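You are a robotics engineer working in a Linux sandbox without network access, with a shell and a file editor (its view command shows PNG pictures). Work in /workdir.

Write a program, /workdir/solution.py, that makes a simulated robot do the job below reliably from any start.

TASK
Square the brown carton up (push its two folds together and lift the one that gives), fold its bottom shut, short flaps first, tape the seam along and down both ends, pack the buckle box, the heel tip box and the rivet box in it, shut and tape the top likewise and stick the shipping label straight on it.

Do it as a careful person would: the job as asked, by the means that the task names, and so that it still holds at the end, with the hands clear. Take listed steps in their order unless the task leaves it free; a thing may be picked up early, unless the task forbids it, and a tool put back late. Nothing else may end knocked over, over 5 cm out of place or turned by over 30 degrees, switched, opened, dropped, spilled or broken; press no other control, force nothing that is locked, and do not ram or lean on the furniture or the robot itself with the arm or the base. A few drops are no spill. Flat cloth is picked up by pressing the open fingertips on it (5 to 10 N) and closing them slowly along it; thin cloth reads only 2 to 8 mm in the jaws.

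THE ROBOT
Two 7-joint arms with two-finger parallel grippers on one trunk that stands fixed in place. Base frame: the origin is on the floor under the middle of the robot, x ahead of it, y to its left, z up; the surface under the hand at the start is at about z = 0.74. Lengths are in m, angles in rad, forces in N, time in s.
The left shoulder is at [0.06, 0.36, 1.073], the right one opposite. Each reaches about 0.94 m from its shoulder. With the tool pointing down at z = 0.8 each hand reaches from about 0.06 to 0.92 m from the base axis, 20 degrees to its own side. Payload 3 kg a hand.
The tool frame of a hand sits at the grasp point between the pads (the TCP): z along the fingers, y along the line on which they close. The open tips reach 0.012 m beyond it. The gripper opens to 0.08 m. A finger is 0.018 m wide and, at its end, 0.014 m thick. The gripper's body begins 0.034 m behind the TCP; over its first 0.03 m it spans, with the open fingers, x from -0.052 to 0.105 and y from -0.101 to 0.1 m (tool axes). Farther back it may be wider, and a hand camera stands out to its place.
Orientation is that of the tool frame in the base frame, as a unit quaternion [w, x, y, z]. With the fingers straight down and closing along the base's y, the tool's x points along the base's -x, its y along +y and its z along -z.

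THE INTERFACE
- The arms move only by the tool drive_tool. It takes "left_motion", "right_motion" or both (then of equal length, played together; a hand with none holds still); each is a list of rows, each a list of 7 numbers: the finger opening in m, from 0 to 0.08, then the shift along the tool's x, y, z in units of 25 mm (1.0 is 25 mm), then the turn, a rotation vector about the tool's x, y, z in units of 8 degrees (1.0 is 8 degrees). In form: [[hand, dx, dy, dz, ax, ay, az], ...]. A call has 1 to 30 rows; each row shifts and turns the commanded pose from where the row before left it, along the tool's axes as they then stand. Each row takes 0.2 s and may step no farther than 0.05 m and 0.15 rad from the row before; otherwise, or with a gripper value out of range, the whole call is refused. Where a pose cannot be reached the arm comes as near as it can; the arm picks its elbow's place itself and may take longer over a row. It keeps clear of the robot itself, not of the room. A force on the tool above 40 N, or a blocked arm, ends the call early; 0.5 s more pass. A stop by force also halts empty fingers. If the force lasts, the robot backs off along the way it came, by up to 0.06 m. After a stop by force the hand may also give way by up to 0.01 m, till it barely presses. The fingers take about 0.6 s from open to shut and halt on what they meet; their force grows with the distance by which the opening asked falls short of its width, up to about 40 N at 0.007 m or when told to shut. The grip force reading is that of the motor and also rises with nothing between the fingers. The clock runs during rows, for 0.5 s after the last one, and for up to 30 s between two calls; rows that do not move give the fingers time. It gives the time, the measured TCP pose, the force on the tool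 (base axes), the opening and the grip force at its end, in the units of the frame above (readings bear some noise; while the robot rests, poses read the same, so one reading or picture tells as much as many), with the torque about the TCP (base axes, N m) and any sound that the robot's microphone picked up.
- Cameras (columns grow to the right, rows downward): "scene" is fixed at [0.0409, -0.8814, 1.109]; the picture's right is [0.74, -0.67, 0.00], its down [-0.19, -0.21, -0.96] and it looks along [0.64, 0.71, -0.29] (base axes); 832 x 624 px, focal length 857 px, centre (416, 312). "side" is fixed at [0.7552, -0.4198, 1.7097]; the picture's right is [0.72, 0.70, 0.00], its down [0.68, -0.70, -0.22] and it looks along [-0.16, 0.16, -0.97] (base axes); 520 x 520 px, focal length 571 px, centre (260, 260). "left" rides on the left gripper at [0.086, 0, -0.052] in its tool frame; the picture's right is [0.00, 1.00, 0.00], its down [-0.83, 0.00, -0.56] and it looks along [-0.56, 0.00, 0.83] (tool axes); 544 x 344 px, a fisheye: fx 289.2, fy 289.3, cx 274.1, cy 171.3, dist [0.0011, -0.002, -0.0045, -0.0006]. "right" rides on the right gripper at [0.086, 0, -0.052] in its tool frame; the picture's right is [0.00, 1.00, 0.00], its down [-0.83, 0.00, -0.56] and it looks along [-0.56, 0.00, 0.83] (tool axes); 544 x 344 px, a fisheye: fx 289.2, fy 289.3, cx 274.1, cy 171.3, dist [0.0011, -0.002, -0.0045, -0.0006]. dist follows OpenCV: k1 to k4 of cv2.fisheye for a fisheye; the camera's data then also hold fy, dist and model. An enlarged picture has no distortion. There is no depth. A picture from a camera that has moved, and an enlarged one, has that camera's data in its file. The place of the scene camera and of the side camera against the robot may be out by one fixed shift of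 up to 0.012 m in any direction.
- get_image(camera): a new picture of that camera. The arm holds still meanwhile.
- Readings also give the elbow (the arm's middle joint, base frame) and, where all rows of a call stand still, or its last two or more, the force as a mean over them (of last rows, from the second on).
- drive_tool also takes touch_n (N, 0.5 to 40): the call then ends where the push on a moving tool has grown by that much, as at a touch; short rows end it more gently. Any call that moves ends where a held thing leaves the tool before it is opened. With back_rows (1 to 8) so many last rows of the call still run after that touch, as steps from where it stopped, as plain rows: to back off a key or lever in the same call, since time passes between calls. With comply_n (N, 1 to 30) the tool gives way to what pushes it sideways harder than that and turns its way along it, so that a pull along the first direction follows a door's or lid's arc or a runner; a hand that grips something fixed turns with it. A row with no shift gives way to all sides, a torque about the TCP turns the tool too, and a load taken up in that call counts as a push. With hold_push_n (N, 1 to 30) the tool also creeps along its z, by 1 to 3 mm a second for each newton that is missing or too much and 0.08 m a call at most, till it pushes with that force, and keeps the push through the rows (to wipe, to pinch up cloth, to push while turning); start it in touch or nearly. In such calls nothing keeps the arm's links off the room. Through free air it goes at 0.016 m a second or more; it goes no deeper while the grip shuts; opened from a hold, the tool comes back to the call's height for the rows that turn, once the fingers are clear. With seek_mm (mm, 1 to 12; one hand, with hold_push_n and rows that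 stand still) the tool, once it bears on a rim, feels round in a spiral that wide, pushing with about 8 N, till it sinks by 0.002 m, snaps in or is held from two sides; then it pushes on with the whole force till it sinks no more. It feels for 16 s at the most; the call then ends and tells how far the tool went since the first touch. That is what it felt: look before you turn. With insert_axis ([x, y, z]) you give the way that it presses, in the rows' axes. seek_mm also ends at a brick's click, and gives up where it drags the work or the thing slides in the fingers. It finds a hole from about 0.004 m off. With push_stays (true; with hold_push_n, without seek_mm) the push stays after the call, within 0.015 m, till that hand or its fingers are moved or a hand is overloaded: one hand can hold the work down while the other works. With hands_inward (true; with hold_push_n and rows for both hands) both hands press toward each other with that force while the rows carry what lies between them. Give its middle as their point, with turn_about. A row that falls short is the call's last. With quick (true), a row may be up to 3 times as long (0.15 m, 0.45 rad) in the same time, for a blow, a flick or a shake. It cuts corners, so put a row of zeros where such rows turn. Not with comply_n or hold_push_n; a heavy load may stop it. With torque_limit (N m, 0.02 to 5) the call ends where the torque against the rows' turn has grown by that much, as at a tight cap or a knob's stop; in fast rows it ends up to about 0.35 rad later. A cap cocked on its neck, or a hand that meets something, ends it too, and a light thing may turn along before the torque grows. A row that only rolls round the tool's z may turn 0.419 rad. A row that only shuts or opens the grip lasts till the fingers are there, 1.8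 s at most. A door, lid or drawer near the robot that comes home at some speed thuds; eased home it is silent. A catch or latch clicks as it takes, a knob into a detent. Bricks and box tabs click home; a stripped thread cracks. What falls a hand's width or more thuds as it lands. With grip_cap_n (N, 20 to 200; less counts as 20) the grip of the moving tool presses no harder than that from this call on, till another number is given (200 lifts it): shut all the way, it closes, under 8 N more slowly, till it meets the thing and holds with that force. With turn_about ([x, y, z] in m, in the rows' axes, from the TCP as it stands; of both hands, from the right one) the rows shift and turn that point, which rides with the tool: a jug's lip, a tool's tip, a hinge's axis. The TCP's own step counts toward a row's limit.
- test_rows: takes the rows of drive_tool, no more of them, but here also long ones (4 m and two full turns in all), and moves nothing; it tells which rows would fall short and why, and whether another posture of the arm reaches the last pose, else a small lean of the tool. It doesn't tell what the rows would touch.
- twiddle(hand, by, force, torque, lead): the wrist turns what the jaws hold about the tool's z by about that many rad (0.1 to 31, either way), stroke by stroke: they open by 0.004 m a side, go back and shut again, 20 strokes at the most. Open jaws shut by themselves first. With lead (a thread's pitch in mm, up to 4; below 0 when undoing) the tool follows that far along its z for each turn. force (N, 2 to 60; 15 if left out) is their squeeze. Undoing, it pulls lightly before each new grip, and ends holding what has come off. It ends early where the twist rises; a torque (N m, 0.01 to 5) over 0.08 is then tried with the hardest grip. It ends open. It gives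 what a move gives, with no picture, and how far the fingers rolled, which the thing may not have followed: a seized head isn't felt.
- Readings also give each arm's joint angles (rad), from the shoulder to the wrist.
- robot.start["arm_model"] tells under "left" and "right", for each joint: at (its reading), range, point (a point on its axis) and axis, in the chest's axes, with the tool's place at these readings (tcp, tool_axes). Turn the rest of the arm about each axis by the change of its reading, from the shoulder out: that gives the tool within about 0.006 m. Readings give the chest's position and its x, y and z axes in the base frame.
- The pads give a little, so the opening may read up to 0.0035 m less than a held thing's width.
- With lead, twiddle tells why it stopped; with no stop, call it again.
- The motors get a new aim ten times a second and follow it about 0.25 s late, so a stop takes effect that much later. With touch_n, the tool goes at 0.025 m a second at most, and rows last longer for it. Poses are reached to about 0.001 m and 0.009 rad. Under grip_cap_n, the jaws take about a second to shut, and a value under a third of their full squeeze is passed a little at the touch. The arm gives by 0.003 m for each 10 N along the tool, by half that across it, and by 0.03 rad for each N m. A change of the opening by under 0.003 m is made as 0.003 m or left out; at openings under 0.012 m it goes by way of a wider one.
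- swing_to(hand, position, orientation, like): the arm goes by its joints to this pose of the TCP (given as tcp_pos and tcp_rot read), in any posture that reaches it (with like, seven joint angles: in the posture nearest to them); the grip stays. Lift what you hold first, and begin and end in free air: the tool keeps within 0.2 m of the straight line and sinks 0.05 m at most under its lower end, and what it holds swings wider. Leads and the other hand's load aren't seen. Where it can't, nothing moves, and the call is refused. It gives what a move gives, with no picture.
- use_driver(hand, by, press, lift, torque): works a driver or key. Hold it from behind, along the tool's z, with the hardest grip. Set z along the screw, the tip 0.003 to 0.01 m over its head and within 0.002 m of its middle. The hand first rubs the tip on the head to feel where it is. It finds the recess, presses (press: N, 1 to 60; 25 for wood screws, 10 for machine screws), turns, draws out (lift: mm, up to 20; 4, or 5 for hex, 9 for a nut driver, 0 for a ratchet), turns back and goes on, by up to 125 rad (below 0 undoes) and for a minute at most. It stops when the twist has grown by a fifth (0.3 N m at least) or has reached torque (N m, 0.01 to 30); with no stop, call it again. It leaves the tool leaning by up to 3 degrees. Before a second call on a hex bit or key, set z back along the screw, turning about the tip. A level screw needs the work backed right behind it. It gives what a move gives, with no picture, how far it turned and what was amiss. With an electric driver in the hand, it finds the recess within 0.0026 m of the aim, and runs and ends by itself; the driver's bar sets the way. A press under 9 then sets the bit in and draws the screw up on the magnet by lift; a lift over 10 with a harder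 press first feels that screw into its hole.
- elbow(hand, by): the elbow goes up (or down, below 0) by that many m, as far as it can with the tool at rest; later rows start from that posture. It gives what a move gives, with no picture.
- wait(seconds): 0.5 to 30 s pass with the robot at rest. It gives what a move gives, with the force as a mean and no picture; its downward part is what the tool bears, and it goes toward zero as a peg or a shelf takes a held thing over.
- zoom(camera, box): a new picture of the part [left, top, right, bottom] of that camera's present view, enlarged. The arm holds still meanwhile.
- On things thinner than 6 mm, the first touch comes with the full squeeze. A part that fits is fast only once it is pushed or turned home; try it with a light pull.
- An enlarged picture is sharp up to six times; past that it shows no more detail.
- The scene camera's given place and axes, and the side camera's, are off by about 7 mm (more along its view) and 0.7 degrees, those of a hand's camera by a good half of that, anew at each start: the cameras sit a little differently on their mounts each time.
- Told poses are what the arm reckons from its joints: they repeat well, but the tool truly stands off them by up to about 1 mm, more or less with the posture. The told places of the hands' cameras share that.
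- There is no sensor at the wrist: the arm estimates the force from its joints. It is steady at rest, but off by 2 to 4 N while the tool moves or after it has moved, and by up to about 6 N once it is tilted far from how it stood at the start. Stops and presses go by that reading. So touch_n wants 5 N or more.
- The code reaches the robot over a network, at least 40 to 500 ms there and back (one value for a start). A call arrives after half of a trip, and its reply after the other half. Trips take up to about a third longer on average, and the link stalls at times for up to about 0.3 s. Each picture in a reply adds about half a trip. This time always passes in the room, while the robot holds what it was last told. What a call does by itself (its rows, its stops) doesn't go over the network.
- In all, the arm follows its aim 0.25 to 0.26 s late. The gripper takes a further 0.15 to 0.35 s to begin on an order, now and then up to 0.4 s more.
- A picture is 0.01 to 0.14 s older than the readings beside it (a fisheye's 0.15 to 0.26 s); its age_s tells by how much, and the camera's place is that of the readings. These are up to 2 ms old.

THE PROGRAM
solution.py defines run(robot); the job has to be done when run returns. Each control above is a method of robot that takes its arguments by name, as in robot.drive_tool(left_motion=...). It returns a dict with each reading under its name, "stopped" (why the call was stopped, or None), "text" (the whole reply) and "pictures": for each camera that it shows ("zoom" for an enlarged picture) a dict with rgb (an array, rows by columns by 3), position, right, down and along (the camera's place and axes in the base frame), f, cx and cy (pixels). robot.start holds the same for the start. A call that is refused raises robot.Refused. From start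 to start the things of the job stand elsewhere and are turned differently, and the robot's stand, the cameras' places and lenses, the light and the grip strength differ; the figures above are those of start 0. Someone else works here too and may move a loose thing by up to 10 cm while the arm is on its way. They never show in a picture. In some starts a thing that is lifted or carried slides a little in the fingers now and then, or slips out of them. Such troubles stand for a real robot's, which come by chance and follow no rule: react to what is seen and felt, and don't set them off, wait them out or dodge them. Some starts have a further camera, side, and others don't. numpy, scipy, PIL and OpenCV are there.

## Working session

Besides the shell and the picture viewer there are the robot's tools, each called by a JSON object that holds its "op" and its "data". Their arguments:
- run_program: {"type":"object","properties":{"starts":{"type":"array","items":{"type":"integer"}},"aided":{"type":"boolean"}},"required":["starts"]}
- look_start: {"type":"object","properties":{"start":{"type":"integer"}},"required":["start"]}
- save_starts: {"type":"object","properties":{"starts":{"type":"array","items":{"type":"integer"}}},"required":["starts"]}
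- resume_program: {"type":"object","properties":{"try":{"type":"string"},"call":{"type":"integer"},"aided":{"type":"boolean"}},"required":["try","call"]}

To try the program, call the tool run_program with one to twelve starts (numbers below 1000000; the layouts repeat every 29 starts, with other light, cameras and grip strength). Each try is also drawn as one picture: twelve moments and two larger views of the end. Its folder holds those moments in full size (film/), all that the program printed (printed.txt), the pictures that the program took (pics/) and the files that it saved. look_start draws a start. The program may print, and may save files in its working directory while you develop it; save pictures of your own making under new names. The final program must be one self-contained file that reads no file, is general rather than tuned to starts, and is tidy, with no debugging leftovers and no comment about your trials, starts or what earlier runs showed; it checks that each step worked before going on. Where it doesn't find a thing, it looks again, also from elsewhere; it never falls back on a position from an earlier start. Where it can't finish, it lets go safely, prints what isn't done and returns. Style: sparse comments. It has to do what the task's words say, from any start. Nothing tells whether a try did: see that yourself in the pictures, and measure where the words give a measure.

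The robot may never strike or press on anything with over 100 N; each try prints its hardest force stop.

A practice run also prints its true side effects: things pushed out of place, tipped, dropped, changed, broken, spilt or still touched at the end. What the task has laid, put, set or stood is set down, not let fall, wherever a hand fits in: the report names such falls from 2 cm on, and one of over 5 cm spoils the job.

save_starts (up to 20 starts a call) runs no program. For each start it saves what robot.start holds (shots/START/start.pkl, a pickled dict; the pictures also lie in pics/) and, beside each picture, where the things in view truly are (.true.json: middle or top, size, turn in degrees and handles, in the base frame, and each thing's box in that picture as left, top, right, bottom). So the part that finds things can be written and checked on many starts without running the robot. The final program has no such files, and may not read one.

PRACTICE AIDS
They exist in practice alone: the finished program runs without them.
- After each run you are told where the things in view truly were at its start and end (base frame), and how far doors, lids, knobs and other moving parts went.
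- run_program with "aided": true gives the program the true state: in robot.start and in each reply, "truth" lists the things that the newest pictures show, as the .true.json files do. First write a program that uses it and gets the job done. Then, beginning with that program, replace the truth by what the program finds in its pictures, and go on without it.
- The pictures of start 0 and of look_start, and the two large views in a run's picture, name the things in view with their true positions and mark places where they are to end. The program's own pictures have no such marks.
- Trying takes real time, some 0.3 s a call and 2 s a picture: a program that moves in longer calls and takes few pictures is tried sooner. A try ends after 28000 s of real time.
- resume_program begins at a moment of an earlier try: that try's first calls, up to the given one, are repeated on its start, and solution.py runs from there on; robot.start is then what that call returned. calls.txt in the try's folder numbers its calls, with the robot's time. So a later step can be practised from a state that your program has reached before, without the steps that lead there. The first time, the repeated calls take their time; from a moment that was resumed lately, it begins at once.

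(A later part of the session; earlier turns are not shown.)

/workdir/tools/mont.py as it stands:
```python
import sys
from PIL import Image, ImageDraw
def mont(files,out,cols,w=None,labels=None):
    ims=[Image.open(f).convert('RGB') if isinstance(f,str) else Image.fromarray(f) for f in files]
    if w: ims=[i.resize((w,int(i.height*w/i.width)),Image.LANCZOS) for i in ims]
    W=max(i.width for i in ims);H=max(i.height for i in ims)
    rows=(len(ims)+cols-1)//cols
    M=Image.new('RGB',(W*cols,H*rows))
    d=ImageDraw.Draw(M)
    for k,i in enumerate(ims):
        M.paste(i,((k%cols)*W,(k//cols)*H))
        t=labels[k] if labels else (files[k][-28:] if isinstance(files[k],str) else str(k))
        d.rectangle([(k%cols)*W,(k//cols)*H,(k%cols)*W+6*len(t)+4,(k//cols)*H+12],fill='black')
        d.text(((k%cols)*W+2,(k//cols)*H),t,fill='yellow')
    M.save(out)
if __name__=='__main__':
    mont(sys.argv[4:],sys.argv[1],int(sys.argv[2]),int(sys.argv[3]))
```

```bash
cd /workdir; for r in 011 012 013; do echo "#### $r"; sed -n '/^def run/,$p' runs/${r}_start0/solution.py; tail -32 runs/${r}_start0/printed.txt | cut -c1-200; done
```

```text
#### 011
def run(robot):
    b=Bot(robot)
    c=TR(robot.start)['brown carton']; O=A(*c['centre'][:2],0.74); C=Rz(c['yaw'])
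    W=lambda x,y,z:O+C@A(x,y,z)
    ex,ey,ez=C.T
    def hand(side,a):
        a=np.radians(a); return frame(-ez*np.cos(a)-side*ex*np.sin(a),-side*ey)
    def tcp(R,e): return e-R@A(-0.009,0,0.012)
    RL,RR=hand(-1,5),hand(1,15)
    b.cmd['left']=(b.cmd['left'][0]+ex*0.013,RL); b.cmd['right']=(b.cmd['right'][0]-ex*0.013,RR)
    for th,bias,aL in ((12,10,5),(20,7,5),(30,5,15),(45,4,25),(60,3,30),(75,3,30)):
        t=np.radians(th); RL=hand(-1,aL)
        pl=tcp(RL,W(-0.105+bias*0.001,0,0.001+0.018*np.sin(np.radians(aL))))
        pr=tcp(RR,W(0.105+0.15*np.cos(t)-bias*0.001,0,0.0035+0.15*np.sin(t)))
        b.play({'left':b.line('left',pl,RL,n=6),'right':b.line('right',pr,n=6)}); st2(b,th)
    robot.zoom(camera='scene',box=[200,150,700,620])
    b.move('right',b.cmd['right'][0]+ex*0.01,step=0.003); st2(b,'back')
    b.move('right',b.cmd['right'][0]+ex*0.02+ez*0.01,step=0.005); st2(b,'back')
    b.move('right',b.cmd['right'][0]+ex*0.05+ez*0.03,step=0.01); st2(b,'back')
    b.last=robot.wait(seconds=5); st2(b,'wait')
    robot.get_image(camera='scene')
12 C[0.554, -0.281, 0.742] yaw-98.0 tilt0 rw11.9 bw168.1 lw11.9 | B: l0.0 r-0.0 f0.0 | T: l0.0 r-0.0 f0.0 b0.0   FL [3.8, 17.6, 2.5]  FR [-3.6, -16.5, 1.2] 
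20 C[0.553, -0.281, 0.742] yaw-98.0 tilt0 rw19.7 bw160.3 lw19.7 | B: l0.0 r-0.0 f0.0 | T: l0.0 r-0.0 f0.0 b0.0   FL [1.3, 12.9, 1.0]  FR [-2.8, -10.9, 1.9] 
30 C[0.552, -0.28, 0.743] yaw-98.0 tilt1 rw30.2 bw149.8 lw30.2 | B: l0.0 r-0.0 f0.1 | T: l0.0 r-0.0 f0.1 b0.0   FL [2.1, 6.9, -0.8]  FR [-1.6, -8.3, 1.8] 
45 C[0.552, -0.28, 0.745] yaw-98.0 tilt2 rw45.8 bw134.2 lw45.8 | B: l0.0 r-0.0 b0.0 | T: l0.0 r-0.0 f0.1 b0.0   FL [1.0, 5.0, -2.9]  FR [-1.1, -6.1, 3.2] 
60 C[0.552, -0.28, 0.745] yaw-98.0 tilt2 rw61.5 bw118.5 lw61.5 | B: l0.0 r-0.0 b0.0 | T: l0.0 r-0.0 f0.1 b0.0   FL [0.6, 2.8, -2.4]  FR [-1.1, -5.1, 3.8] 
75 C[0.552, -0.28, 0.746] yaw-98.0 tilt2 rw77.2 bw102.8 lw77.2 | B: l0.0 r-0.0 b0.0 | T: l0.0 r-0.0 f0.1 b0.0   FL [0.8, 3.0, -2.2]  FR [-1.5, -3.9, 4.2] 
back C[0.551, -0.282, 0.746] yaw-98.0 tilt2 rw74.4 bw105.6 lw74.4 | B: l0.0 r-0.0 b0.0 | T: l0.0 r-0.0 f0.1 b0.0   FL [0.5, 1.0, -2.8]  FR [-1.7, -2.3, 1.8] 
back C[0.551, -0.282, 0.755] yaw-98.0 tilt3 rw61.4 bw118.6 lw61.4 | B: l0.0 r-0.0 f0.1 | T: l0.0 r-0.0 f0.1 b0.0   FL [0.4, 0.0, -2.4]  FR [-1.2, -0.4, -0.3] 
back C[0.55, -0.289, 0.742] yaw-98.0 tilt0 rw24.6 bw155.4 lw24.6 | B: l0.0 f0.1 b0.0 | T: l0.0 r-0.0 f0.0 b0.0   FL [0.1, -0.6, -1.5]  FR [-0.7, 0.1, 0.3] 
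wait C[0.55, -0.289, 0.742] yaw-98.0 tilt0 rw24.6 bw155.4 lw24.6 | B: l0.0 f0.1 b0.0 | T: l0.0 r-0.0 f0.0 b0.0   FL [0.0, -0.6, -1.5]  FR [-0.8, 0.2, 0.4] 
#### 012
def run(robot):
    b=Bot(robot)
    O=A(0.552,-0.281,0.74); C=Rz(-98)
    W=lambda x,y,z:O+C@A(x,y,z)
    ex,ey,ez=C.T
    def hand(side,a):
        a=np.radians(a); return frame(-ez*np.cos(a)-side*ex*np.sin(a),-side*ey)
    def tcp(R,e): return e-R@A(-0.009,0,0.012)
    RR=hand(1,15)
    def at(th,dn):
        t=np.radians(th); r=0.15-dn*0.001
        return tcp(RR,W(0.105+r*np.cos(t)-0.003,0,0.0035+r*np.sin(t)))
    b.move('right',at(80,4),step=0.004); st2(b,'press')
    b.move('left',b.cmd['left'][0]-ex*0.02+ez*0.01,step=0.004); st2(b,'left off')
    b.move('left',b.cmd['left'][0]-ex*0.1+ez*0.2); st2(b,'left off')
    th0=80
    for top in (110,140,165):
        for th in range(th0+10,top+9,10):
            th=min(th,top); b.move('right',at(th,4),step=0.007); st2(b,th)
        robot.get_image(camera='scene')
        if top<165:
          for th in range(top-15,top-61,-15):
            b.move('right',at(th,4),step=0.007); st2(b,th)
          th0=th
    for th in range(155,70,-15):
        b.move('right',at(th,-2),step=0.007); st2(b,th)
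    b.move('right',b.cmd['right'][0]+ex*0.05+ez*0.03,step=0.01); st2(b,'back')
    robot.get_image(camera='scene')
80 C[0.552, -0.278, 0.742] yaw-98.0 tilt0 rw80.4 bw99.6 lw80.4 | B: l0.0 r-0.0 b0.0 | T: l0.0 r-0.0 f0.0 b0.0   FL [0.0, -0.9, -1.8]  FR [0.3, -3.7, 14.5] 
65 C[0.552, -0.26, 0.742] yaw-98.0 tilt0 rw59.3 bw120.7 lw59.3 | B: l0.0 r-0.0 b0.0 | T: l0.0 r-0.0 b0.0   FL [-0.4, -0.8, -1.7]  FR [-0.2, -0.2, 0.6] 
50 C[0.552, -0.26, 0.742] yaw-98.0 tilt0 rw51.5 bw128.5 lw51.5 | B: l0.0 r-0.0 b0.0 | T: l0.0 r-0.0 b0.0   FL [-0.9, -0.4, -1.8]  FR [-0.2, -0.3, 0.5] 
60 C[0.553, -0.26, 0.742] yaw-98.0 tilt0 rw51.5 bw128.5 lw51.5 | B: l0.0 r-0.0 b0.0 | T: l0.0 r-0.0 b0.0   FL [-0.9, -0.4, -1.8]  FR [-0.6, -1.3, 0.4] 
70 C[0.553, -0.26, 0.742] yaw-98.0 tilt0 rw51.5 bw128.5 lw51.5 | B: l0.0 r-0.0 b0.0 | T: l0.0 r-0.0 b0.0   FL [-0.5, -0.5, -2.1]  FR [-1.4, -1.3, 0.5] 
80 C[0.553, -0.26, 0.742] yaw-98.0 tilt0 rw51.5 bw128.5 lw51.5 | B: r-0.0 f0.1 b0.0 | T: l0.0 r-0.0 f0.0 b0.0   FL [-0.4, -0.5, -2.1]  FR [0.3, 0.0, -0.7] 
90 C[0.553, -0.26, 0.742] yaw-98.0 tilt0 rw51.5 bw128.5 lw51.5 | B: r-0.0 f0.1 b0.0 | T: l0.0 r-0.0 f0.0 b0.0   FL [-0.3, -0.6, -2.1]  FR [-0.5, -0.3, 0.6] 
100 C[0.553, -0.26, 0.742] yaw-98.0 tilt0 rw51.5 bw128.5 lw51.5 | B: r-0.0 f0.1 b0.0 | T: l0.0 r-0.0 f0.0 b0.0   FL [-0.3, -0.6, -2.1]  FR [-0.8, -1.1, 0.8] 
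110 C[0.553, -0.26, 0.742] yaw-98.0 tilt0 rw51.5 bw128.5 lw51.5 | B: l0.0 r-0.0 b0.0 | T: l0.0 r-0.0 f0.0 b0.0   FL [-0.4, -0.8, -2.3]  FR [-0.6, -0.5, -0.7] 
120 C[0.553, -0.258, 0.742] yaw-98.0 tilt0 rw50.8 bw129.2 lw50.8 | B: l0.0 r-0.0 b0.0 | T: l0.0 r-0.0 f0.0 b0.0   FL [-0.3, -0.8, -2.3]  FR [-0.5, -0.9, 0.8] 
130 C[0.557, -0.233, 0.742] yaw-98.0 tilt0 rw42.5 bw137.5 lw42.5 | B: l0.0 r-0.0 b0.0 | T: l0.0 r-0.0 f0.0 b0.0   FL [0.0, -0.9, -2.6]  FR [-1.0, -1.5, 0.0] 
140 C[0.561, -0.21, 0.742] yaw-98.0 tilt0 rw33.7 bw146.3 lw33.7 | B: r-0.0 f0.1 b0.0 | T: l0.0 r-0.0 f0.0 b0.0   FL [0.0, -1.0, -2.6]  FR [-0.7, -0.2, -0.3] 
125 C[0.561, -0.21, 0.742] yaw-98.0 tilt0 rw33.6 bw146.4 lw33.6 | B: r-0.0 f0.1 b0.0 | T: l0.0 r-0.0 f0.0 b0.0   FL [-0.3, -0.7, -2.0]  FR [-0.7, 0.1, 0.2] 
110 C[0.561, -0.21, 0.742] yaw-98.0 tilt0 rw33.6 bw146.4 lw33.6 | B: r-0.0 f0.1 b0.0 | T: l0.0 r-0.0 f0.0 b0.0   FL [-0.2, -0.6, -2.1]  FR [-0.5, -0.7, 0.4] 
95 C[0.561, -0.21, 0.742] yaw-98.0 tilt0 rw33.6 bw146.4 lw33.6 | B: l0.0 r-0.0 b0.0 | T: l0.0 r-0.0 b0.0   FL [-0.2, -0.8, -2.3]  FR [-0.5, 0.1, 0.1] 
80 C[0.561, -0.21, 0.742] yaw-98.0 tilt0 rw33.6 bw146.4 lw33.6 | B: l0.0 r-0.0 b0.0 | T: l0.0 r-0.0 b0.0   FL [-0.3, -0.8, -2.3]  FR [0.2, -0.4, 0.3] 
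90 C[0.561, -0.21, 0.742] yaw-98.0 tilt0 rw33.6 bw146.4 lw33.6 | B: l0.0 r-0.0 b0.0 | T: l0.0 r-0.0 b0.0   FL [-0.3, -0.9, -2.3]  FR [-0.5, -0.2, 0.4] 
100 C[0.561, -0.21, 0.742] yaw-98.0 tilt0 rw33.6 bw146.4 lw33.6 | B: l0.0 r-0.0 b0.0 | T: l0.0 r-0.0 f0.0 b0.0   FL [-0.2, -0.9, -2.3]  FR [-0.8, -0.5, -0.6] 
110 C[0.561, -0.21, 0.742] yaw-98.0 tilt0 rw33.6 bw146.4 lw33.6 | B: r-0.0 f0.1 b0.0 | T: l0.0 r-0.0 f0.0 b0.0   FL [-0.5, -0.5, -2.1]  FR [-1.3, -1.3, -0.2] 
120 C[0.561, -0.21, 0.742] yaw-98.0 tilt0 rw33.6 bw146.4 lw33.6 | B: r-0.0 f0.1 b0.0 | T: l0.0 r-0.0 f0.0 b0.0   FL [-0.4, -0.6, -1.8]  FR [-0.7, -1.2, 0.4] 
130 C[0.561, -0.21, 0.742] yaw-98.0 tilt0 rw33.6 bw146.4 lw33.6 | B: r-0.0 f0.1 b0.0 | T: l0.0 r-0.0 f0.0 b0.0   FL [-0.3, -0.5, -1.9]  FR [-0.4, -0.4, 0.8] 
140 C[0.561, -0.21, 0.742] yaw-98.0 tilt0 rw33.6 bw146.4 lw33.6 | B: l0.0 r-0.0 b0.0 | T: l0.0 r-0.0 f0.0 b0.0   FL [-0.2, -0.7, -2.0]  FR [-0.4, -1.0, 0.0] 
150 C[0.564, -0.191, 0.742] yaw-99.0 tilt0 rw24.8 bw155.2 lw24.8 | B: r-0.0 f0.1 b0.0 | T: l0.0 r-0.0 f0.0 b0.0   FL [-0.3, -0.6, -1.9]  FR [-0.4, -1.1, 0.8] 
160 C[0.566, -0.178, 0.742] yaw-99.0 tilt0 rw15.3 bw164.7 lw15.3 | B: r-0.0 f0.1 b0.0 | T: l0.0 r-0.0 f0.0 b0.0   FL [-0.3, -0.7, -1.9]  FR [-0.8, -0.4, 1.4] 
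165 C[0.567, -0.176, 0.742] yaw-99.0 tilt0 rw10.6 bw169.4 lw10.6 | B: r-0.0 f0.1 b0.0 | T: l0.0 r-0.0 f0.0 b0.0   FL [-0.2, -0.7, -1.9]  FR [-0.5, -0.2, 1.2] 
155 C[0.567, -0.176, 0.742] yaw-99.0 tilt0 rw19.4 bw160.6 lw19.4 | B: r-0.0 f0.1 b0.0 | T: l0.0 r-0.0 f0.0 b0.0   FL [-0.2, -0.6, -1.9]  FR [-1.2, 0.5, -1.7] 
140 C[0.567, -0.176, 0.742] yaw-99.0 tilt0 rw19.4 bw160.6 lw19.4 | B: r-0.0 f0.1 b0.0 | T: l0.0 r-0.0 f0.0 b0.0   FL [-0.6, -0.2, -1.3]  FR [-0.7, 0.6, 0.7] 
125 C[0.567, -0.176, 0.742] yaw-99.0 tilt0 rw19.4 bw160.6 lw19.4 | B: r-0.0 f0.1 b0.0 | T: l0.0 r-0.0 f0.0 b0.0   FL [-1.0, -0.6, -0.8]  FR [-0.2, 0.4, -0.2] 
110 C[0.567, -0.176, 0.742] yaw-99.0 tilt0 rw19.4 bw160.6 lw19.4 | B: l0.0 r-0.0 b0.0 | T: l0.0 r-0.0 f0.0 b0.0   FL [-1.0, -0.3, -0.5]  FR [-0.4, -0.1, -0.5] 
95 C[0.567, -0.176, 0.742] yaw-99.0 tilt0 rw19.4 bw160.6 lw19.4 | B: l0.0 r-0.0 b0.0 | T: l0.0 r-0.0 b0.0   FL [-1.0, -0.6, -0.8]  FR [-0.1, 0.8, 0.2] 
80 C[0.567, -0.176, 0.742] yaw-99.0 tilt0 rw19.4 bw160.6 lw19.4 | B: l0.0 r-0.0 b0.0 | T: l0.0 r-0.0 b0.0   FL [-1.4, -1.0, -0.1]  FR [-0.9, 0.4, 1.2] 
back C[0.567, -0.176, 0.742] yaw-99.0 tilt0 rw19.4 bw160.6 lw19.4 | B: l0.0 r-0.0 b0.0 | T: l0.0 r-0.0 b0.0   FL [-1.2, -0.7, -0.3]  FR [-1.4, -0.1, -0.4] 
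#### 013
def run(robot):
    b=Bot(robot)
    O=A(0.552,-0.278,0.74); C=Rz(-98)
    W=lambda x,y,z:O+C@A(x,y,z)
    ex,ey,ez=C.T
    def hand(side,a):
        a=np.radians(a); return frame(-ez*np.cos(a)-side*ex*np.sin(a),-side*ey)
    def tcp(R,e): return e-R@A(-0.009,0,0.012)
    RR=hand(1,15)
    def at(th,dn,up=0):
        t=np.radians(th); r=0.15-dn*0.001
        return tcp(RR,W(0.105+r*np.cos(t),0,0.0035+r*np.sin(t)+up))
    b.cmd['right']=(at(110,4),RR)
    for th,dn,up in ((120,2,0),(130,0,0),(140,0,0.002),(150,0,.004),(160,0,.006),(168,0,.008),(174,0,0.008),(178,0,0.008)):
        b.move('right',at(th,dn,up),step=0.007); st2(b,th)
    robot.get_image(camera='scene')
    b.last=robot.wait(seconds=3); st2(b,'wait')
    for th in range(165,80,-15):
        b.move('right',at(th,-4,0.008),step=0.007); st2(b,th)
    b.move('right',b.cmd['right'][0]+ex*0.05+ez*0.03,step=0.01); st2(b,'back')
    b.last=robot.wait(seconds=10); st2(b,'wait')
    robot.get_image(camera='scene')
120 C[0.549, -0.284, 0.742] yaw-98.0 tilt0 rw123.5 | B: l0.0 r-0.0 f0.1 b0.0 | T: l0.0 r-0.0 f0.0 b0.0   FL [0.0, -0.8, -1.8]  FR [0.2, 0.8, 4.3] 
130 C[0.55, -0.281, 0.742] yaw-98.0 tilt0 rw132.5 | B: l0.0 r-0.0 f0.1 b0.0 | T: l0.0 r-0.0 f0.0 b0.0   FL [-0.1, -0.8, -1.4]  FR [-0.9, -0.8, 2.2] 
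140 C[0.554, -0.272, 0.742] yaw-98.0 tilt0 rw135.0 | B: l0.0 r-0.0 f0.1 b0.0 | T: l0.0 r-0.0 f0.0 b0.0   FL [-0.1, -0.4, -1.6]  FR [-4.9, -10.9, 27.6] 
STOP stopped in row 3 (right hand): the force on the tool passed its limit at 50 N (the reading
150 C[0.556, -0.268, 0.742] yaw-98.0 tilt0 rw134.4 | B: l0.0 r-0.0 f0.1 b0.0 | T: l0.0 r-0.0 f0.0 b0.0   FL [0.5, -0.6, -1.3]  FR [-1.8, 1.7, 0.3] 
STOP stopped in row 4 (right hand): the force on the tool passed its limit at 52 N (the reading
160 C[0.558, -0.267, 0.742] yaw-98.0 tilt0 rw135.0 | B: l0.0 r-0.0 f0.1 b0.0 | T: l0.0 r-0.0 f0.0 b0.0   FL [0.3, 0.8, -1.3]  FR [-2.2, -0.6, 5.9] 
STOP stopped in row 4 (right hand): the force on the tool passed its limit at 55 N (the reading
168 C[0.559, -0.266, 0.742] yaw-97.0 tilt0 rw135.0 | B: l0.0 r-0.0 f0.1 b0.0 | T: l0.0 r-0.0 f0.1 b0.0   FL [0.7, -0.2, -0.9]  FR [1.1, 0.4, 4.8] 
STOP stopped in row 4 (right hand): the force on the tool passed its limit at 53 N (the reading
174 C[0.56, -0.265, 0.742] yaw-96.0 tilt0 rw135.0 | B: l0.0 r-0.0 f0.1 b0.0 | T: l0.0 r-0.0 f0.1 b0.0   FL [0.5, -0.3, -1.5]  FR [1.3, 1.6, 6.4] 
STOP stopped in row 4 (right hand): the force on the tool passed its limit at 56 N (the reading
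178 C[0.561, -0.265, 0.742] yaw-96.0 tilt0 rw135.0 | B: l0.0 r-0.0 f0.1 b0.0 | T: l0.0 r-0.0 f0.1 b0.0   FL [0.3, 1.1, -1.3]  FR [-0.2, -0.1, 7.1] 
wait C[0.561, -0.264, 0.742] yaw-96.0 tilt0 rw135.0 | B: r-0.0 f0.1 b0.0 | T: l0.0 r-0.0 f0.1 b0.0   FL [-0.2, 0.4, -0.9]  FR [1.1, -1.9, 6.8] 
STOP stopped in row 4 (right hand): the force on the tool passed its limit at 45 N (the reading
165 C[0.562, -0.262, 0.742] yaw-95.0 tilt0 rw135.0 | B: r-0.0 f0.1 b0.0 | T: l0.0 r-0.0 f0.1 b0.0   FL [-0.7, 0.3, -0.8]  FR [-1.2, -2.7, 8.7] 
STOP stopped in row 5 (right hand): the force on the tool passed its limit at 48 N (the reading
150 C[0.561, -0.258, 0.742] yaw-94.0 tilt0 rw135.0 | B: r-0.0 f0.1 b0.0 | T: l0.0 r-0.0 f0.1 b0.0   FL [-0.4, -0.6, -1.9]  FR [-1.0, 0.6, 5.6] 
135 C[0.551, -0.263, 0.742] yaw-97.0 tilt0 rw130.2 | B: r-0.0 f0.1 b0.0 | T: l0.0 r-0.0 f0.1 b0.0   FL [-0.4, -0.4, -2.1]  FR [0.1, 0.6, 1.2] 
120 C[0.551, -0.257, 0.742] yaw-98.0 tilt0 rw112.4 | B: r-0.0 f0.1 b0.0 | T: l0.0 r-0.0 f0.1 b0.0   FL [-0.2, -0.7, -2.1]  FR [-1.4, 0.6, 0.0] 
105 C[0.551, -0.257, 0.742] yaw-98.0 tilt0 rw93.3 | B: l0.0 r-0.0 b0.0 | T: l0.0 r-0.0 f0.1 b0.0   FL [-0.2, -0.7, -2.1]  FR [0.0, 0.9, 0.3] 
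90 C[0.551, -0.257, 0.742] yaw-98.0 tilt0 rw92.6 | B: l0.0 r-0.0 b0.0 | T: l0.0 r-0.0 f0.1 b0.0   FL [-0.2, -1.1, -2.0]  FR [-0.9, -0.4, 0.8] 
back C[0.551, -0.257, 0.742] yaw-98.0 tilt0 rw92.6 | B: l0.0 r-0.0 b0.0 | T: l0.0 r-0.0 b0.0   FL [-0.3, -0.8, -1.4]  FR [0.0, -0.5, -0.1] 
wait C[0.551, -0.257, 0.742] yaw-98.0 tilt0 rw92.6 | B: l0.0 r-0.0 b0.0 | T: l0.0 r-0.0 b0.0   FL [-0.4, -0.9, -1.3]  FR [0.0, -0.5, -0.1] 
```

```bash
cd /workdir; cat tools/tab.py; python3 tools/tab.py; cat tools/vl.py; cat tools/v.sh
```

```text
exec(open('/workdir/tools/lib.py').read())
out={}
for s in range(29):
    S=start(s); T=truth(s); hubs=[]; edges=[]
    for k,c in S['pictures'].items():
        res=0.002; x0,x1,y0,y1=0.25,0.9,-0.9,-0.4
        im=ortho(c,0.793,x0,x1,y0,y1,res).astype(float); l=np.log(im+6)
        m=((l[...,0]-l[...,1]>0.6)&(l[...,1]-l[...,2]<0.25)).astype(np.uint8)
        d=cv2.distanceTransform(m,cv2.DIST_L2,5); i,j=np.unravel_index(d.argmax(),d.shape)
        o=((l[...,0]-l[...,1]>0.25)&(l[...,1]-l[...,2]>0.5)); 
        yy,xx=np.mgrid[:m.shape[0],:m.shape[1]]
        best=None
        for _ in range(3):
            i,j=np.unravel_index(d.argmax(),d.shape); r=np.hypot(yy-i,xx-j)*res
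            q=o[(r>0.041)&(r<0.05)].mean()
            if d.max()*res>0.006 and q>0.3: best=(q,x1-i*res,y1-j*res)
            d[r<0.06]=0
            if best: break
        if best: hubs.append(best)
    c=S['pictures']['side']; xs=np.arange(0.22,0.56,0.002); E=[]
    for c in (S['pictures']['side'],S['pictures']['left'],S['pictures']['right']):
      for y in np.arange(-0.7,0.3,0.02):
        uv=project(c,np.column_stack([xs,xs*0+y,xs*0+0.74])); H,W=c['rgb'].shape[:2]
        ok=(uv[:,0]>0)&(uv[:,0]<W-1)&(uv[:,1]>0)&(uv[:,1]<H-1); u=np.clip(uv,0,[W-1,H-1]).astype(int)
        g=c['rgb'][u[:,1],u[:,0]].mean(1); d=(g[6:]-g[:-6])*(ok[6:]&ok[:-6])
        if d.max()>40: E.append(xs[3+d.argmax()])
    E=np.array(E); e=np.median(E[np.abs(E-max(E,key=lambda a:(np.abs(E-a)<0.008).sum()))<0.01])
    hub=max(hubs)[1:] if hubs else None
    out[s]=dict(edge=e,hub=hub,T=T)
    f=lambda k:'%5.2f %5.2f %4.0f'%(*T[k]['centre'][:2],T[k]['yaw']) if k in T else '   ?           '
    c=T.get('brown carton'); fl='%5.2f %5.2f %4.0f'%(*(A(*c['centre'])+Rz(c['yaw'])[:,0]*0.075)[:2],c['yaw']) if c else '?'
    print(f'{s:2d} e{e:.2f} flat {fl} board {f("order board")} label {f("shipping label")} hub',np.round(hub,2) if hub else None)
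pickle.dump(out,open('/workdir/v/tab.pkl','wb'))
 0 e0.34 flat  0.54 -0.36  -98 board  0.52  0.04   11 label  0.72 -0.03  -91 hub [ 0.62 -0.69]
 1 e0.34 flat  0.52 -0.30 -100 board  0.50  0.06   53 label  0.68  0.03  -88 hub [ 0.57 -0.57]
 2 e0.40 flat  0.57 -0.41 -131 board  0.53  0.01  116 label  0.73 -0.06  -76 hub [ 0.62 -0.69]
 3 e0.39 flat  0.58 -0.30 -106 board  0.55  0.05 -125 label  0.73 -0.00 -101 hub [ 0.62 -0.62]
 4 e0.30 flat  0.51 -0.27  -84 board  0.45  0.14  -63 label  0.63  0.05  -84 hub [ 0.56 -0.5 ]
 5 e0.39 flat  0.55 -0.23  -97 board  0.58  0.21   98 label  0.73  0.12 -101 hub [ 0.63 -0.48]
 6 e0.39 flat  0.62 -0.31  -72 board  0.55  0.14   33 label  0.74  0.03  -97 hub [ 0.66 -0.69]
 7 e0.35 flat  0.56 -0.12  -70 board  0.53  0.28  180 label  0.70  0.14  -83 hub [ 0.58 -0.47]
 8 e0.29 flat  0.52 -0.40  -98 board  0.47  0.02  -73 label  0.65 -0.06  -92 hub [ 0.54 -0.67]
 9 e0.49 flat  0.69 -0.21  -86 board  0.64  0.19  131 label  0.83  0.17 -102 hub [ 0.74 -0.47]
10 e0.35 flat  0.55 -0.33  -90 board  0.51  0.06  100 label  0.68 -0.01  -90 hub [ 0.61 -0.63]
11 e0.44 flat  0.64 -0.30 -112 board  0.62  0.13  157 label  0.82 -0.00  -73 hub [ 0.67 -0.62]
12 e0.39 flat  0.56 -0.32  -87 board  0.56  0.10  -67 label  0.75  0.01  -91 hub [ 0.64 -0.63]
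13 e0.34 flat  0.55 -0.36  -83 board  0.47  0.02 -106 label  0.68 -0.03  -96 hub [ 0.58 -0.59]
14 e0.45 flat  0.64 -0.22  -70 board  0.57  0.20    4 label  0.81  0.08 -104 hub [ 0.71 -0.61]
15 e0.34 flat  0.57 -0.24  -16 board    ?            label  0.71  0.11 -102 hub [ 0.55 -0.54]
16 e0.34 flat  0.61 -0.19  -79 board  0.52  0.19 -129 label  0.70  0.16  -91 hub [ 0.59 -0.45]
17 e0.44 flat  0.63 -0.19  -70 board  0.61  0.17 -102 label  0.77  0.08  -87 hub [ 0.7  -0.52]
18 e0.34 flat  0.55 -0.30  -58 board  0.51  0.12   71 label  0.69  0.06  -94 hub [ 0.61 -0.62]
19 e0.45 flat  0.70 -0.25  -80 board  0.63  0.14   73 label  0.80  0.04  -85 hub [ 0.69 -0.55]
20 e0.40 flat  0.57 -0.31  -82 board  0.54  0.07  140 label  0.73 -0.11 -104 hub [ 0.66 -0.7 ]
21 e0.44 flat  0.65 -0.41  -71 board  0.60 -0.03  -98 label  0.78 -0.05 -105 hub [ 0.68 -0.74]
22 e0.45 flat  0.65 -0.32 -101 board  0.62  0.06  102 label  0.81  0.05  -80 hub [ 0.7  -0.61]
23 e0.33 flat  0.55 -0.33  -86 board  0.50 -0.02 -158 label  0.69 -0.01  -89 hub [ 0.6  -0.65]
24 e0.44 flat  0.69 -0.36  -56 board  0.62  0.10   79 label  0.78 -0.02 -112 hub [ 0.68 -0.66]
25 e0.40 flat  0.60 -0.24  -57 board  0.54  0.11    7 label  0.73  0.08  -77 hub [ 0.65 -0.55]
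26 e0.44 flat ? board  0.59  0.03   42 label  0.78 -0.06  -90 hub [ 0.71 -0.67]
27 e0.43 flat  0.68 -0.34  -83 board  0.61  0.03  109 label  0.79  0.03 -115 hub [ 0.7  -0.61]
28 e0.39 flat  0.60 -0.27  -91 board  0.55  0.16  129 label  0.73 -0.02  -83 hub [ 0.64 -0.56]
# exec this: final-style sources + helpers for offline vision tests
import glob,json,pickle,sys,os,time
from PIL import Image
for f in sorted(glob.glob('/workdir/src/[a-c]_*.py')): exec(open(f).read())
np.set_printoptions(precision=4, suppress=True, linewidth=200)
sys.path.insert(0,'/workdir/tools')
from mont import mont
def loadpic(f):
    f=f.replace('.png','').replace('.json',''); c=json.load(open(f+'.json'))
    c['rgb']=np.array(Image.open(f+'.png').convert('RGB')); return c
def truth(s):
    T={}
    for f in glob.glob(f'/workdir/shots/{s}/pics/*.true.json'):
        for t in json.load(open(f))['things']: T[t['name']]=t
    return T
def loadlog(d):
    L=pickle.load(open(d+'/log.pkl','rb'))
    for e in L: e['cam']['rgb']=np.array(Image.open(d+'/'+e['file']).convert('RGB'))
    return L
def draw(v,items,tint=None):
    im=v.rgb.copy() if tint is None else np.repeat(tint(v)[...,None]*255,3,2)
    im[~v.seen]*=0.5; im=im.clip(0,255).astype(np.uint8).copy()
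    for solids,col in items:
        e,s,n=v.outline(solids,3)
        for u in s:
            if 0<u[0]<FRAME[0] and 0<u[1]<FRAME[1]: im[int(u[1]),int(u[0])]=col
    return im
def flat_truth(T):
    c=T['brown carton']; return vec(*(np.array(c['centre'])+heading(c['yaw'])*0.075)[:2],c['yaw'])
#!/bin/bash
# v.sh cols width [run] : montage of all pictures the last run took itself
R=${3:-$(ls -d /workdir/runs/* | sort -V | tail -1)}
python3 /workdir/tools/mont.py /workdir/v/m.png $1 $2 $(ls $R/pics/*.png | grep -v /000_ | ${SEL:-cat})
```

```bash
cd /workdir; for r in 036 037 039 040; do echo "#### $r"; sed -n '/^def run/,$p' runs/${r}_start0/solution.py; done
```

```text
#### 036
def run(robot):
    b=Bot(robot); b.w['left']=0.05; b.w['right']=0.0
    def sh(t): sh2(b,t)
    c,e,n=A(0.554,-0.261,0),A(1,0,0),A(0,1,0)
    b.move('right',*gpose(c-e*0.14+UP*0.87,-e,60),step=0.01); b.move('right',*gpose(c-e*0.14+UP*0.88-n*0.15,-e,60),step=0.02)
    b.move('left',b.cmd['left'][0]+UP*0.03,step=0.01); b.move('left',b.cmd['left'][0]+UP*0.08+n*0.12)
    G=A(0.58,-0.684,0.769); Rg=Rz(-4); R=Rg@DOWN
    b.move('right',*gpose(c-e*0.05+UP*0.92-n*0.25,-e,60),step=0.02)
    b.move('right',G+Rg@GRIP+UP*0.2,R,step=0.02,turn=0.08); b.move('right',G+Rg@GRIP+UP*0.02,step=0.02); b.move('right',G+Rg@GRIP,step=0.004); gun_truth(b)
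    b.move('right',w=0.05); b.move('right',G+Rg@GRIP+UP*0.25)
    c,e,n=box_frame(robot.get_image(camera='side')); print(c,e); gun_truth(b)
    S={'left':1,'right':-1}
    def clamp(P,half,t): return {h:(P+n*s*(half+0.012),rot(n,t-45)@toward(frame(-n*s,e),UP),0.04) for h,s in S.items()}
    P=c-e*0.03+UP*0.879
    for h,like in(('left',[0.1,0.7,0.5,1.8,1.8,1,0.6]),('right',[-0.2,0.5,-0.2,2,1.4,1.8,0.6])):
        p,R,w=clamp(P+UP*0.13,0.14,0)[h]; swing(b,h,p,R,like)
    b.show(); sh('swung')
    both(b,clamp(P+UP*0.05,0.10,0)); both(b,clamp(P,0.10,0)); both(b,clamp(P,0.0795,0),step=0.005); sh('touch')
    both(b,clamp(P,0.075,0)); sh('clamp'); robot.get_image(camera='scene')
    P1=A(0.575,P[1],0.96)
    both(b,clamp(P+UP*0.02,0.075,0),step=0.005); sh('lift'); both(b,clamp(P1,0.075,0),step=0.015); sh('lift')
    for t in(30,60,90): both(b,clamp(P1,0.075,t),turn=0.08); sh(t)
    robot.get_image(camera='scene')
    P2=A(0.575,P[1],0.8785); both(b,clamp(P2+UP*0.015,0.075,90),step=0.015); both(b,clamp(P2,0.075,90),step=0.004); sh('down')
    both(b,clamp(P2,0.10,90),step=0.006); sh('free'); b.show(); both(b,clamp(P2+UP*0.13,0.14,90))
    robot.get_image(camera='scene'); dump(robot.get_image(camera='side'),'top flap')
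#### 037
def run(robot):
    b=Bot(robot); b.w['left']=0.04; b.w['right']=0.04
    def sh(t): sh2(b,t)
    X,Y=A(1,0,0),A(0,1,0)
    b.move('right',b.cmd['right'][0]-Y*0.08+UP*0.05); swing(b,'right',A(0.45,-0.55,1.05),DOWN,[0,-0.3,0,2.4,0,1,0])
    C=A(0.557,-0.262,0.8485); g=A(-0.096,0,0.1065); R0=toward(frame(X,UP),Y)
    b.move('left',b.cmd['left'][0]+Y*0.06+UP*0.06)
    swing(b,'left',C+g-X*0.03+Y*0.2+UP*0.05,R0,[0.7,0.5,0.6,2.1,-2,1.6,0.9]); b.show(); sh('swung')
    b.move('left',C+g-X*0.045+Y*0.2); b.move('left',C+g-X*0.045); b.move('left',C+g,step=0.01); sh('at')
    b.move('left',w=0.0,grip_cap_n=30); b.move('left'); sh('pinch')
    b.move('left',C+g+UP*0.02,step=0.005); sh('lift')
    rv=Rot.from_matrix(DOWN@R0.T).as_rotvec(); C1=A(0.53,-0.25,0.92); C0=C+UP*0.07
    b.move('left',C0+g,step=0.015)
    for k0 in(0,10,20):
        b.play({'left':[(C0+(C1-C0)*k/30+Rot.from_rotvec(rv*k/30).as_matrix()@g,Rot.from_rotvec(rv*k/30).as_matrix()@R0,0.0) for k in range(k0+1,k0+11)]}); sh(k0)
    robot.get_image(camera='scene')
    Q=DOWN@R0.T; C2=A(0.53,-0.25,0.74+0.05)
    b.move('left',C2+Q@g+UP*0.025,step=0.015); sh('near'); b.move('left',C2+Q@g,step=0.004); sh('down')
    b.move('left',w=0.03); b.move('left',b.cmd['left'][0]+UP*0.1); sh('up')
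    r=robot.get_image(camera='side'); dump(r,'top flap'); dump(r,'inside'); dump(r,'wall')
    B=TR(r)['buckle box']; Rb=toward(frame(-UP,Rz(B['yaw'])[:,1]),-Y); p=A(*B['centre'][:2],0.782)
    b.move('left',p+UP*0.22,Rb,0.08); b.move('left',p+UP*0.03); b.move('left',p,step=0.01); b.move('left',w=0.0,grip_cap_n=25); b.move('left'); shr(b,'grip','left')
    b.move('left',p+UP*0.2,step=0.025); shr(b,'lifted','left')
    b.move('left',A(0.53,-0.25,0.98)); b.move('left',A(0.53,-0.25,0.89),step=0.015); shr(b,'in','left')
    robot.get_image(camera='scene')
    b.move('left',w=0.075); shr(b,'drop','left'); b.move('left',A(0.53,-0.2,1.05)); print(b.last['text'][-300:])
    robot.get_image(camera='side')
#### 039
def run(robot):
    b=Bot(robot); b.w['left']=0.075; b.w['right']=0.04; DZ[0]=-0.0735
    X,Y=A(1,0,0),A(0,1,0)
    def sh(t): sh2(b,t)
    r=robot.get_image(camera='side'); T=TR(r); c,e,n=box_frame(r); print(c,e,n)
    for name,p,dy in(('heel tip box',A(0.522,0.048,0.784),0.056),('rivet box',A(0.604,0.064,0.778),-0.056)):
        Rb=toward(frame(-UP,Rz(101)[:,1]),-X+0.3*Y)
        b.move('left',p+UP*0.22,Rb,0.075); b.move('left',p+UP*0.03); b.move('left',p,step=0.01); shr(b,'open','left'); b.move('left',w=0.0,grip_cap_n=20); b.move('left'); shr(b,'grip','left')
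        b.move('left',p+UP*0.2,step=0.025); shr(b,'lifted','left')
        b.move('left',c+Y*dy+UP*0.98,DOWN); b.move('left',c+Y*dy+UP*0.892,step=0.015); shr(b,'in','left')
        b.move('left',w=b.last['left_width']+0.008); shr(b,'drop','left'); b.move('left',c+Y*dy+UP*1.0)
    r=robot.get_image(camera='left'); dump(r,'box')
    c,e,n=box_frame(r); print(c,e)
    N={'left':-e,'right':e}
    def pose(h,t,off=0): return short_pose(c,N[h],-n,t,off)
    b.move('left',A(0.5,0.0,1.05))
    both(b,{h:(pose(h,0,0.04)[0]+UP*0.08,*pose(h,0)[1:]) for h in N}); b.show()
    both(b,{h:pose(h,0,0.015) for h in N}); sh('near')
    def arc(a0,a1):
        b.play({h:[pose(h,t) for t in np.linspace(a0,a1,int(abs(a1-a0)/4)+2)[1:]] for h in N}); sh(a1)
    arc(-10,60); arc(60,115); b.show(); b.last=robot.wait(seconds=8); arc(115,50)
    both(b,{h:(b.cmd[h][0]+UP*0.08+N[h]*0.1,b.cmd[h][1],0.03) for h in N}); sh('free')
    b.move('left',A(0.5,0.1,1.05),DOWN)
    r=robot.get_image(camera='side'); c,e,n=box_frame(r); print(c,e); dump(r,'box')
    # drag-turn by the far long flap
    g=c+X*0.077+UP*0.8915; R=toward(frame(-UP,X),-Y)
    b.move('right',g+UP*0.08,R,0.03); b.show(); b.move('right',g,step=0.02); b.move('right',w=0.0,grip_cap_n=200); b.move('right'); shr(b,'pinch')
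    for a in(-15,-30,-60,-90):
        b.move('right',c+Rz(a)@(g-c)+UP*0.002,Rz(a)@R,turn=0.07); shr(b,a)
    b.move('right',w=0.03); b.move('right',b.cmd['right'][0]+UP*0.1); shr(b,'up')
    robot.get_image(camera='side')
#### 040
def run(robot):
    b=Bot(robot); b.w['left']=0.075; b.w['right']=0.04; DZ[0]=-0.0735
    X,Y=A(1,0,0),A(0,1,0)
    def sh(t): sh2(b,t)
    r=robot.get_image(camera='side'); T=TR(r); c,e,n=box_frame(r); print(c,e,n)
    b.w['left']=0.0; R=rot(X,-15)@DOWN; print(R[:,2])
    b.move('left',c-Y*0.05+UP*0.98,R); b.move('left',c-Y*0.062+UP*0.902,step=0.015); shr(b,'in','left')
    b.move('left',w=b.last['left_width']+0.008); shr(b,'drop','left'); b.move('left',c-Y*0.03+UP*1.0)
    r=robot.get_image(camera='left'); dump(r,'box')
    c,e,n=box_frame(r); print(c,e)
    N={'left':-e,'right':e}
    def pose(h,t,off=0): return short_pose(c,N[h],-n,t,off)
    b.move('left',A(0.5,0.0,1.05))
    both(b,{h:(pose(h,0,0.04)[0]+UP*0.08,*pose(h,0)[1:]) for h in N}); b.show()
    both(b,{h:pose(h,0,0.015) for h in N}); sh('near')
    def arc(a0,a1):
        b.play({h:[pose(h,t) for t in np.linspace(a0,a1,int(abs(a1-a0)/4)+2)[1:]] for h in N}); sh(a1)
    arc(-10,60); arc(60,115); b.show(); b.last=robot.wait(seconds=8); arc(115,50)
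    both(b,{h:(b.cmd[h][0]+UP*0.08+N[h]*0.1,b.cmd[h][1],0.03) for h in N}); sh('free')
    b.move('left',A(0.5,0.1,1.05),DOWN)
    r=robot.get_image(camera='side'); c,e,n=box_frame(r); print(c,e); dump(r,'box')
    # drag-turn by the far long flap
    g=c+X*0.077+UP*0.8915; R=toward(frame(-UP,X),-Y)
    b.move('right',g+UP*0.08,R,0.03); b.show(); b.move('right',g,step=0.02); b.move('right',w=0.0,grip_cap_n=200); b.move('right'); shr(b,'pinch')
    for a in(-15,-30,-60,-90):
        b.move('right',c+Rz(a)@(g-c)+UP*0.002,Rz(a)@R,turn=0.07); shr(b,a)
    b.move('right',w=0.03); b.move('right',b.cmd['right'][0]+UP*0.1); shr(b,'up')
    robot.get_image(camera='side')
```

```bash
cd /workdir; for r in 042 043 044; do echo "#### $r"; sed -n '/^def run/,$p' runs/${r}_start0/solution.py; done; cut -c1-150 runs/042_start0/printed.txt | tail -32
```

```text
#### 042
def run(robot):
    b=Bot(robot); b.w['left']=0.03; b.w['right']=0.03; dz=DZ[0]=-0.0735
    X,Y=A(1,0,0),A(0,1,0)
    def sh(t): sh2(b,t)
    c,e,n=A(0.528,-0.251,0),X,Y; Z=UP*dz
    c=A(0.528,-0.249,0); b.w['left']=0.034; b.w['right']=0.04; g=dict(centre=[0.59,-0.685,0.769],yaw=-3)
    G=A(*g['centre']); Rg=Rz(g['yaw']); R=Rg@DOWN
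    b.move('right',G+Rg@GRIP+UP*0.15,R,0.06); b.move('right',G+Rg@GRIP)
    b.move('right',w=0.0,grip_cap_n=200); b.move('right'); b.move('right',b.cmd['right'][0]+UP*0.03,step=0.005)
    b.move('right',b.cmd['right'][0]+UP*0.2,step=0.03); gun_truth(b); robot.get_image(camera='right')
    P=c+e*(0.107+0.03)+UP*0.865+Z
    b.move('right',*gpose(P+UP*0.1-n*0.15,-e,95),step=0.03,turn=0.1)
    b.move('right',*gpose(P+UP*0.1,-e,95),step=0.03); b.move('right',*gpose(P,-e,95),step=0.02)
    robot.get_image(camera='scene'); robot.get_image(camera='right')
    off=A(0.001,-0.002,0.003)
    def go(x,z,al=95,step=0.005):
        P0=go.P; a0=go.a; P=c+e*x+UP*z+off+Z; k=int(max(np.linalg.norm(P-P0)/step,abs(al-a0)/3))+1
        b.play({'right':[gpose(P0+(P-P0)*i/k,-e,a0+(al-a0)*i/k) for i in range(1,k+1)]}); go.P,go.a=P,al; print(x,z,al,roller(b)-c-Z,b.last['right_contact_force'],b.last['right_ft_torque'][1],b.last['left_contact_force'],TR(b.last).get('brown carton',{}).get('centre'))
    go.P=P; go.a=95
    go(0.116,0.865); go(0.116,0.905); go(0.116,0.915); go(0.112,0.921); go(0.104,0.922); go(0.04,0.922)
    p,R=b.cmd['left']; b.move('left',p+UP*0.03,step=0.01); b.move('left',p+UP*0.05+n*0.2)
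    go(-0.02,0.922,75); go(-0.085,0.922,42)
    P=c+e*0.055+n*0.05+UP*0.926+Z; R=rot(e,-20)@toward(frame(-UP,e),n)
    b.move('left',P+UP*0.05+n*0.12,R,0.05); b.move('left',P+UP*0.03); b.move('left',P-UP*0.001,step=0.005); print(b.last['left_contact_force'])
    go(-0.108,0.922,42); go(-0.118,0.919,42); go(-0.122,0.912,42); go(-0.120,0.903,42); go(-0.1165,0.895,42); go(-0.1165,0.865,42); go(-0.1175,0.865,60)
    robot.get_image(camera='scene')
    go(-0.14,0.87,60); robot.get_image(camera='right')
    b.move('right',*gpose(c-e*0.14+UP*0.88-n*0.15+Z,-e,60),step=0.02)
    b.move('left',b.cmd['left'][0]+UP*0.03,step=0.01); b.move('left',b.cmd['left'][0]+UP*0.08+n*0.12)
    b.move('right',*gpose(c-e*0.05+UP*0.92-n*0.25,-e,60),step=0.02); R=Rg@DOWN
    b.move('right',G+Rg@GRIP+UP*0.2,R,step=0.03,turn=0.1); b.move('right',G+Rg@GRIP+UP*0.02,step=0.02); b.move('right',G+Rg@GRIP,step=0.004); gun_truth(b)
    b.move('right',w=0.05); b.move('right',G+Rg@GRIP+UP*0.25)
    r=robot.get_image(camera='side'); dump(r,'tape'); dump(r,'label')
    L=A(0.722,-0.034,0.815)
    for az,el in((0,60),(-60,35)):
        b.move('left',*look_pose(L,0.22,az,el)); cam=robot.get_image(camera='left')['pictures']['left']; zoom_at(robot,'left',L,0.1,cam)
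#### 043
def run(robot):
    b=Bot(robot); b.w['left']=0.05; b.w['right']=0.05; dz=DZ[0]=-0.0735
    X,Y=A(1,0,0),A(0,1,0); c=A(0.528,-0.249,0)
    sc=robot.get_image(camera='scene')['pictures']['scene']
    zoom_at(robot,'scene',c-X*0.107+UP*0.8,0.09,sc)
    zoom_at(robot,'scene',A(0.83,-0.42,0.79),0.09,sc)
    P=c+X*0.107+UP*0.80
    b.move('right',A(0.62,-0.5,1.05)); b.move('right',*look_pose(P,0.22,125,50)); cam=robot.get_image(camera='right')['pictures']['right']; zoom_at(robot,'right',P,0.12,cam)
    b.move('right',A(0.5,-0.55,1.05),DOWN)
    L=A(0.722,-0.034,0.815); u=Rz(-1)[:,0]; pit=np.radians(40)
    z=u*np.cos(pit)-UP*np.sin(pit); R=toward(frame(z,UP),np.cross(UP,u)); tip=L-u*(0.045-0.013); p=tip-z*0.012
    b.move('left',p-u*0.04+UP*0.12,R,0.03); b.show()
    b.move('left',p-u*0.04); b.move('left',p,step=0.008); shr(b,'at','left')
    zoom_at(robot,'scene',L,0.08,sc)
    b.move('left',w=0.0,grip_cap_n=20); b.move('left'); print(b.last['left_width'],b.last['left_contact_force']); dump(b.last,'shipping')
    zoom_at(robot,'scene',L,0.08,sc)
    b.move('left',p-u*0.01+UP*0.02,step=0.005); print(b.last['left_width'],b.last['left_contact_force']); dump(b.last,'shipping')
    zoom_at(robot,'scene',L,0.08,sc)
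    b.move('left',p-u*0.05+UP*0.1,step=0.01); print(b.last['left_width'],b.last['left_contact_force']); dump(b.last,'shipping')
    zoom_at(robot,'scene',L+UP*0.07-u*0.04,0.1,sc); robot.get_image(camera='left')
#### 044
def run(robot):
    b=Bot(robot); b.w['left']=0.0; b.w['right']=0.05; dz=DZ[0]=-0.0735
    X,Y=A(1,0,0),A(0,1,0); c=A(0.528,-0.249,0); top=0.8402
    sc=robot.get_image(camera='scene')['pictures']['scene']
    E=c+X*0.045+Y*0.039+UP*top
    def pose(a,pit,r=0.0765,up=0):
        z=X*np.cos(np.radians(pit))-UP*np.sin(np.radians(pit)); R=toward(frame(z,UP),Y)
        tip=E+r*(-X*np.cos(np.radians(a))+UP*np.sin(np.radians(a)))+UP*up
        return tip-z*0.012,R,0.0
    def info(t):
        l=TR(b.last).get('shipping label',{}); print(t,l.get('centre'),l.get('yaw'),l.get('tilt'),b.last['left_contact_force'],b.last['right_contact_force'],b.last.get('sound',''))
    def pic(): zoom_at(robot,'scene',E-X*0.05+UP*0.015,0.085,sc)
    b.move('left',*pose(46,40,up=0.05)); b.move('left',*pose(46,40,up=0.004),step=0.01); info('hover'); pic()
    b.move('left',*pose(46,40,up=-0.001),step=0.002); info('touch'); pic()
    b.play({'left':[pose(a,np.interp(a,[10,46],[52,40]),0.076) for a in np.linspace(44,28,7)]}); info(28); pic()
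    b.play({'left':[pose(a,np.interp(a,[10,46],[52,40]),0.0755) for a in np.linspace(26,10,7)]}); info(10); pic()
    b.move('left',w=0.012); info('open'); pic()
    p,R=b.cmd['left']; b.move('left',p-X*0.025+UP*0.012,step=0.004); info('back'); pic()
    b.move('left',p-X*0.06+UP*0.06,step=0.01); info('up'); pic()
   gun [0.59, -0.684, 0.999] -3.0 0 in tool [-0.0465  0.0183  0.0007] [0.0467 0.0005 0.0005] w 0.022 39.8 [-0.11, 0.34, 0.03] [-0.2, -0.2, -4.7]
0.116 0.865 95 [ 0.1209 -0.0015  0.866 ] [0.3, 1.5, -1.4] -0.59 [0.5, 0.9, 6.2] [0.529, -0.326, 0.79]
0.116 0.905 95 [ 0.1209 -0.0018  0.9061] [0.0, 0.9, -2.6] -0.57 [0.3, 1.0, 6.4] [0.529, -0.326, 0.79]
0.116 0.915 95 [ 0.1168 -0.0026  0.9162] [-2.5, 1.2, -2.0] -0.05 [0.2, 1.1, 6.5] [0.529, -0.326, 0.79]
0.112 0.921 95 [ 0.1126 -0.003   0.9228] [-2.8, 1.0, -3.3] -0.16 [0.6, 1.1, 6.1] [0.529, -0.326, 0.79]
0.104 0.922 95 [ 0.1058 -0.0022  0.9239] [-2.5, 1.4, -0.2] -0.28 [1.2, 0.1, 4.6] [0.529, -0.326, 0.79]
0.04 0.922 95 [ 0.041  -0.0018  0.9244] [-3.0, 0.8, 1.2] 0.07 [0.5, 0.3, 3.8] [0.529, -0.326, 0.79]
-0.02 0.922 75 [-0.0178 -0.0022  0.9245] [-1.4, 1.6, 5.5] -0.18 [1.1, 1.1, -0.7] [0.529, -0.326, 0.79]
-0.085 0.922 42 [-0.0817 -0.0024  0.9255] [-3.3, 0.9, 2.7] -0.28 [0.0, 1.6, -0.8] [0.529, -0.326, 0.79]
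[-2.2, 5.2, 12.5]
-0.108 0.922 42 [-0.1095 -0.0023  0.9222] [-5.9, 0.7, 3.2] 0.03 [-1.7, 4.9, 12.3] [0.529, -0.326, 0.79]
-0.118 0.919 42 [-0.1195 -0.0023  0.919 ] [-2.4, 0.5, -2.0] 0.11 [-2.9, 5.0, 13.5] [0.529, -0.326, 0.79]
-0.122 0.912 42 [-0.1222 -0.0024  0.9124] [-3.6, 1.5, -2.2] 0.08 [-2.9, 5.8, 13.6] [0.529, -0.326, 0.79]
-0.12 0.903 42 [-0.1204 -0.0019  0.9037] [-4.6, 1.1, -0.8] 0.34 [-2.1, 4.7, 12.7] [0.529, -0.326, 0.79]
-0.1165 0.895 42 [-0.1188 -0.0017  0.8942] [-8.5, 0.7, -2.2] 0.75 [-1.0, 4.4, 12.6] [0.529, -0.326, 0.79]
-0.1165 0.865 42 [-0.1184 -0.002   0.8648] [-6.4, 2.3, -2.1] 0.44 [-1.3, 4.3, 13.0] [0.529, -0.326, 0.79]
-0.1175 0.865 60 [-0.1212 -0.0027  0.866 ] [-10.6, 0.8, 0.1] 0.98 [0.9, 2.5, 11.8] [0.529, -0.326, 0.79]
-0.14 0.87 60 [-0.1382 -0.0032  0.8714] [-3.2, 1.2, -2.7] 0.15 [0.4, 3.3, 12.4] [0.529, -0.326, 0.79]
   gun [0.592, -0.686, 0.769] -3.0 0 in tool [-0.0472  0.0177  0.0011] [ 0.0471  0.0011 -0.0001] w 0.022 40.1 [-0.02, -0.11, 0.26] [0.2, -0.6, -1.2]
red tape gun {'centre': [0.592, -0.686, 0.769], 'yaw': -3.0, 'tilt': 0}
shipping label {'centre': [0.722, -0.034, 0.815], 'yaw': -91.0, 'tilt': 0}
label feeder {'centre': [0.76, -0.035, 0.777], 'yaw': -91.0, 'tilt': 0}
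```

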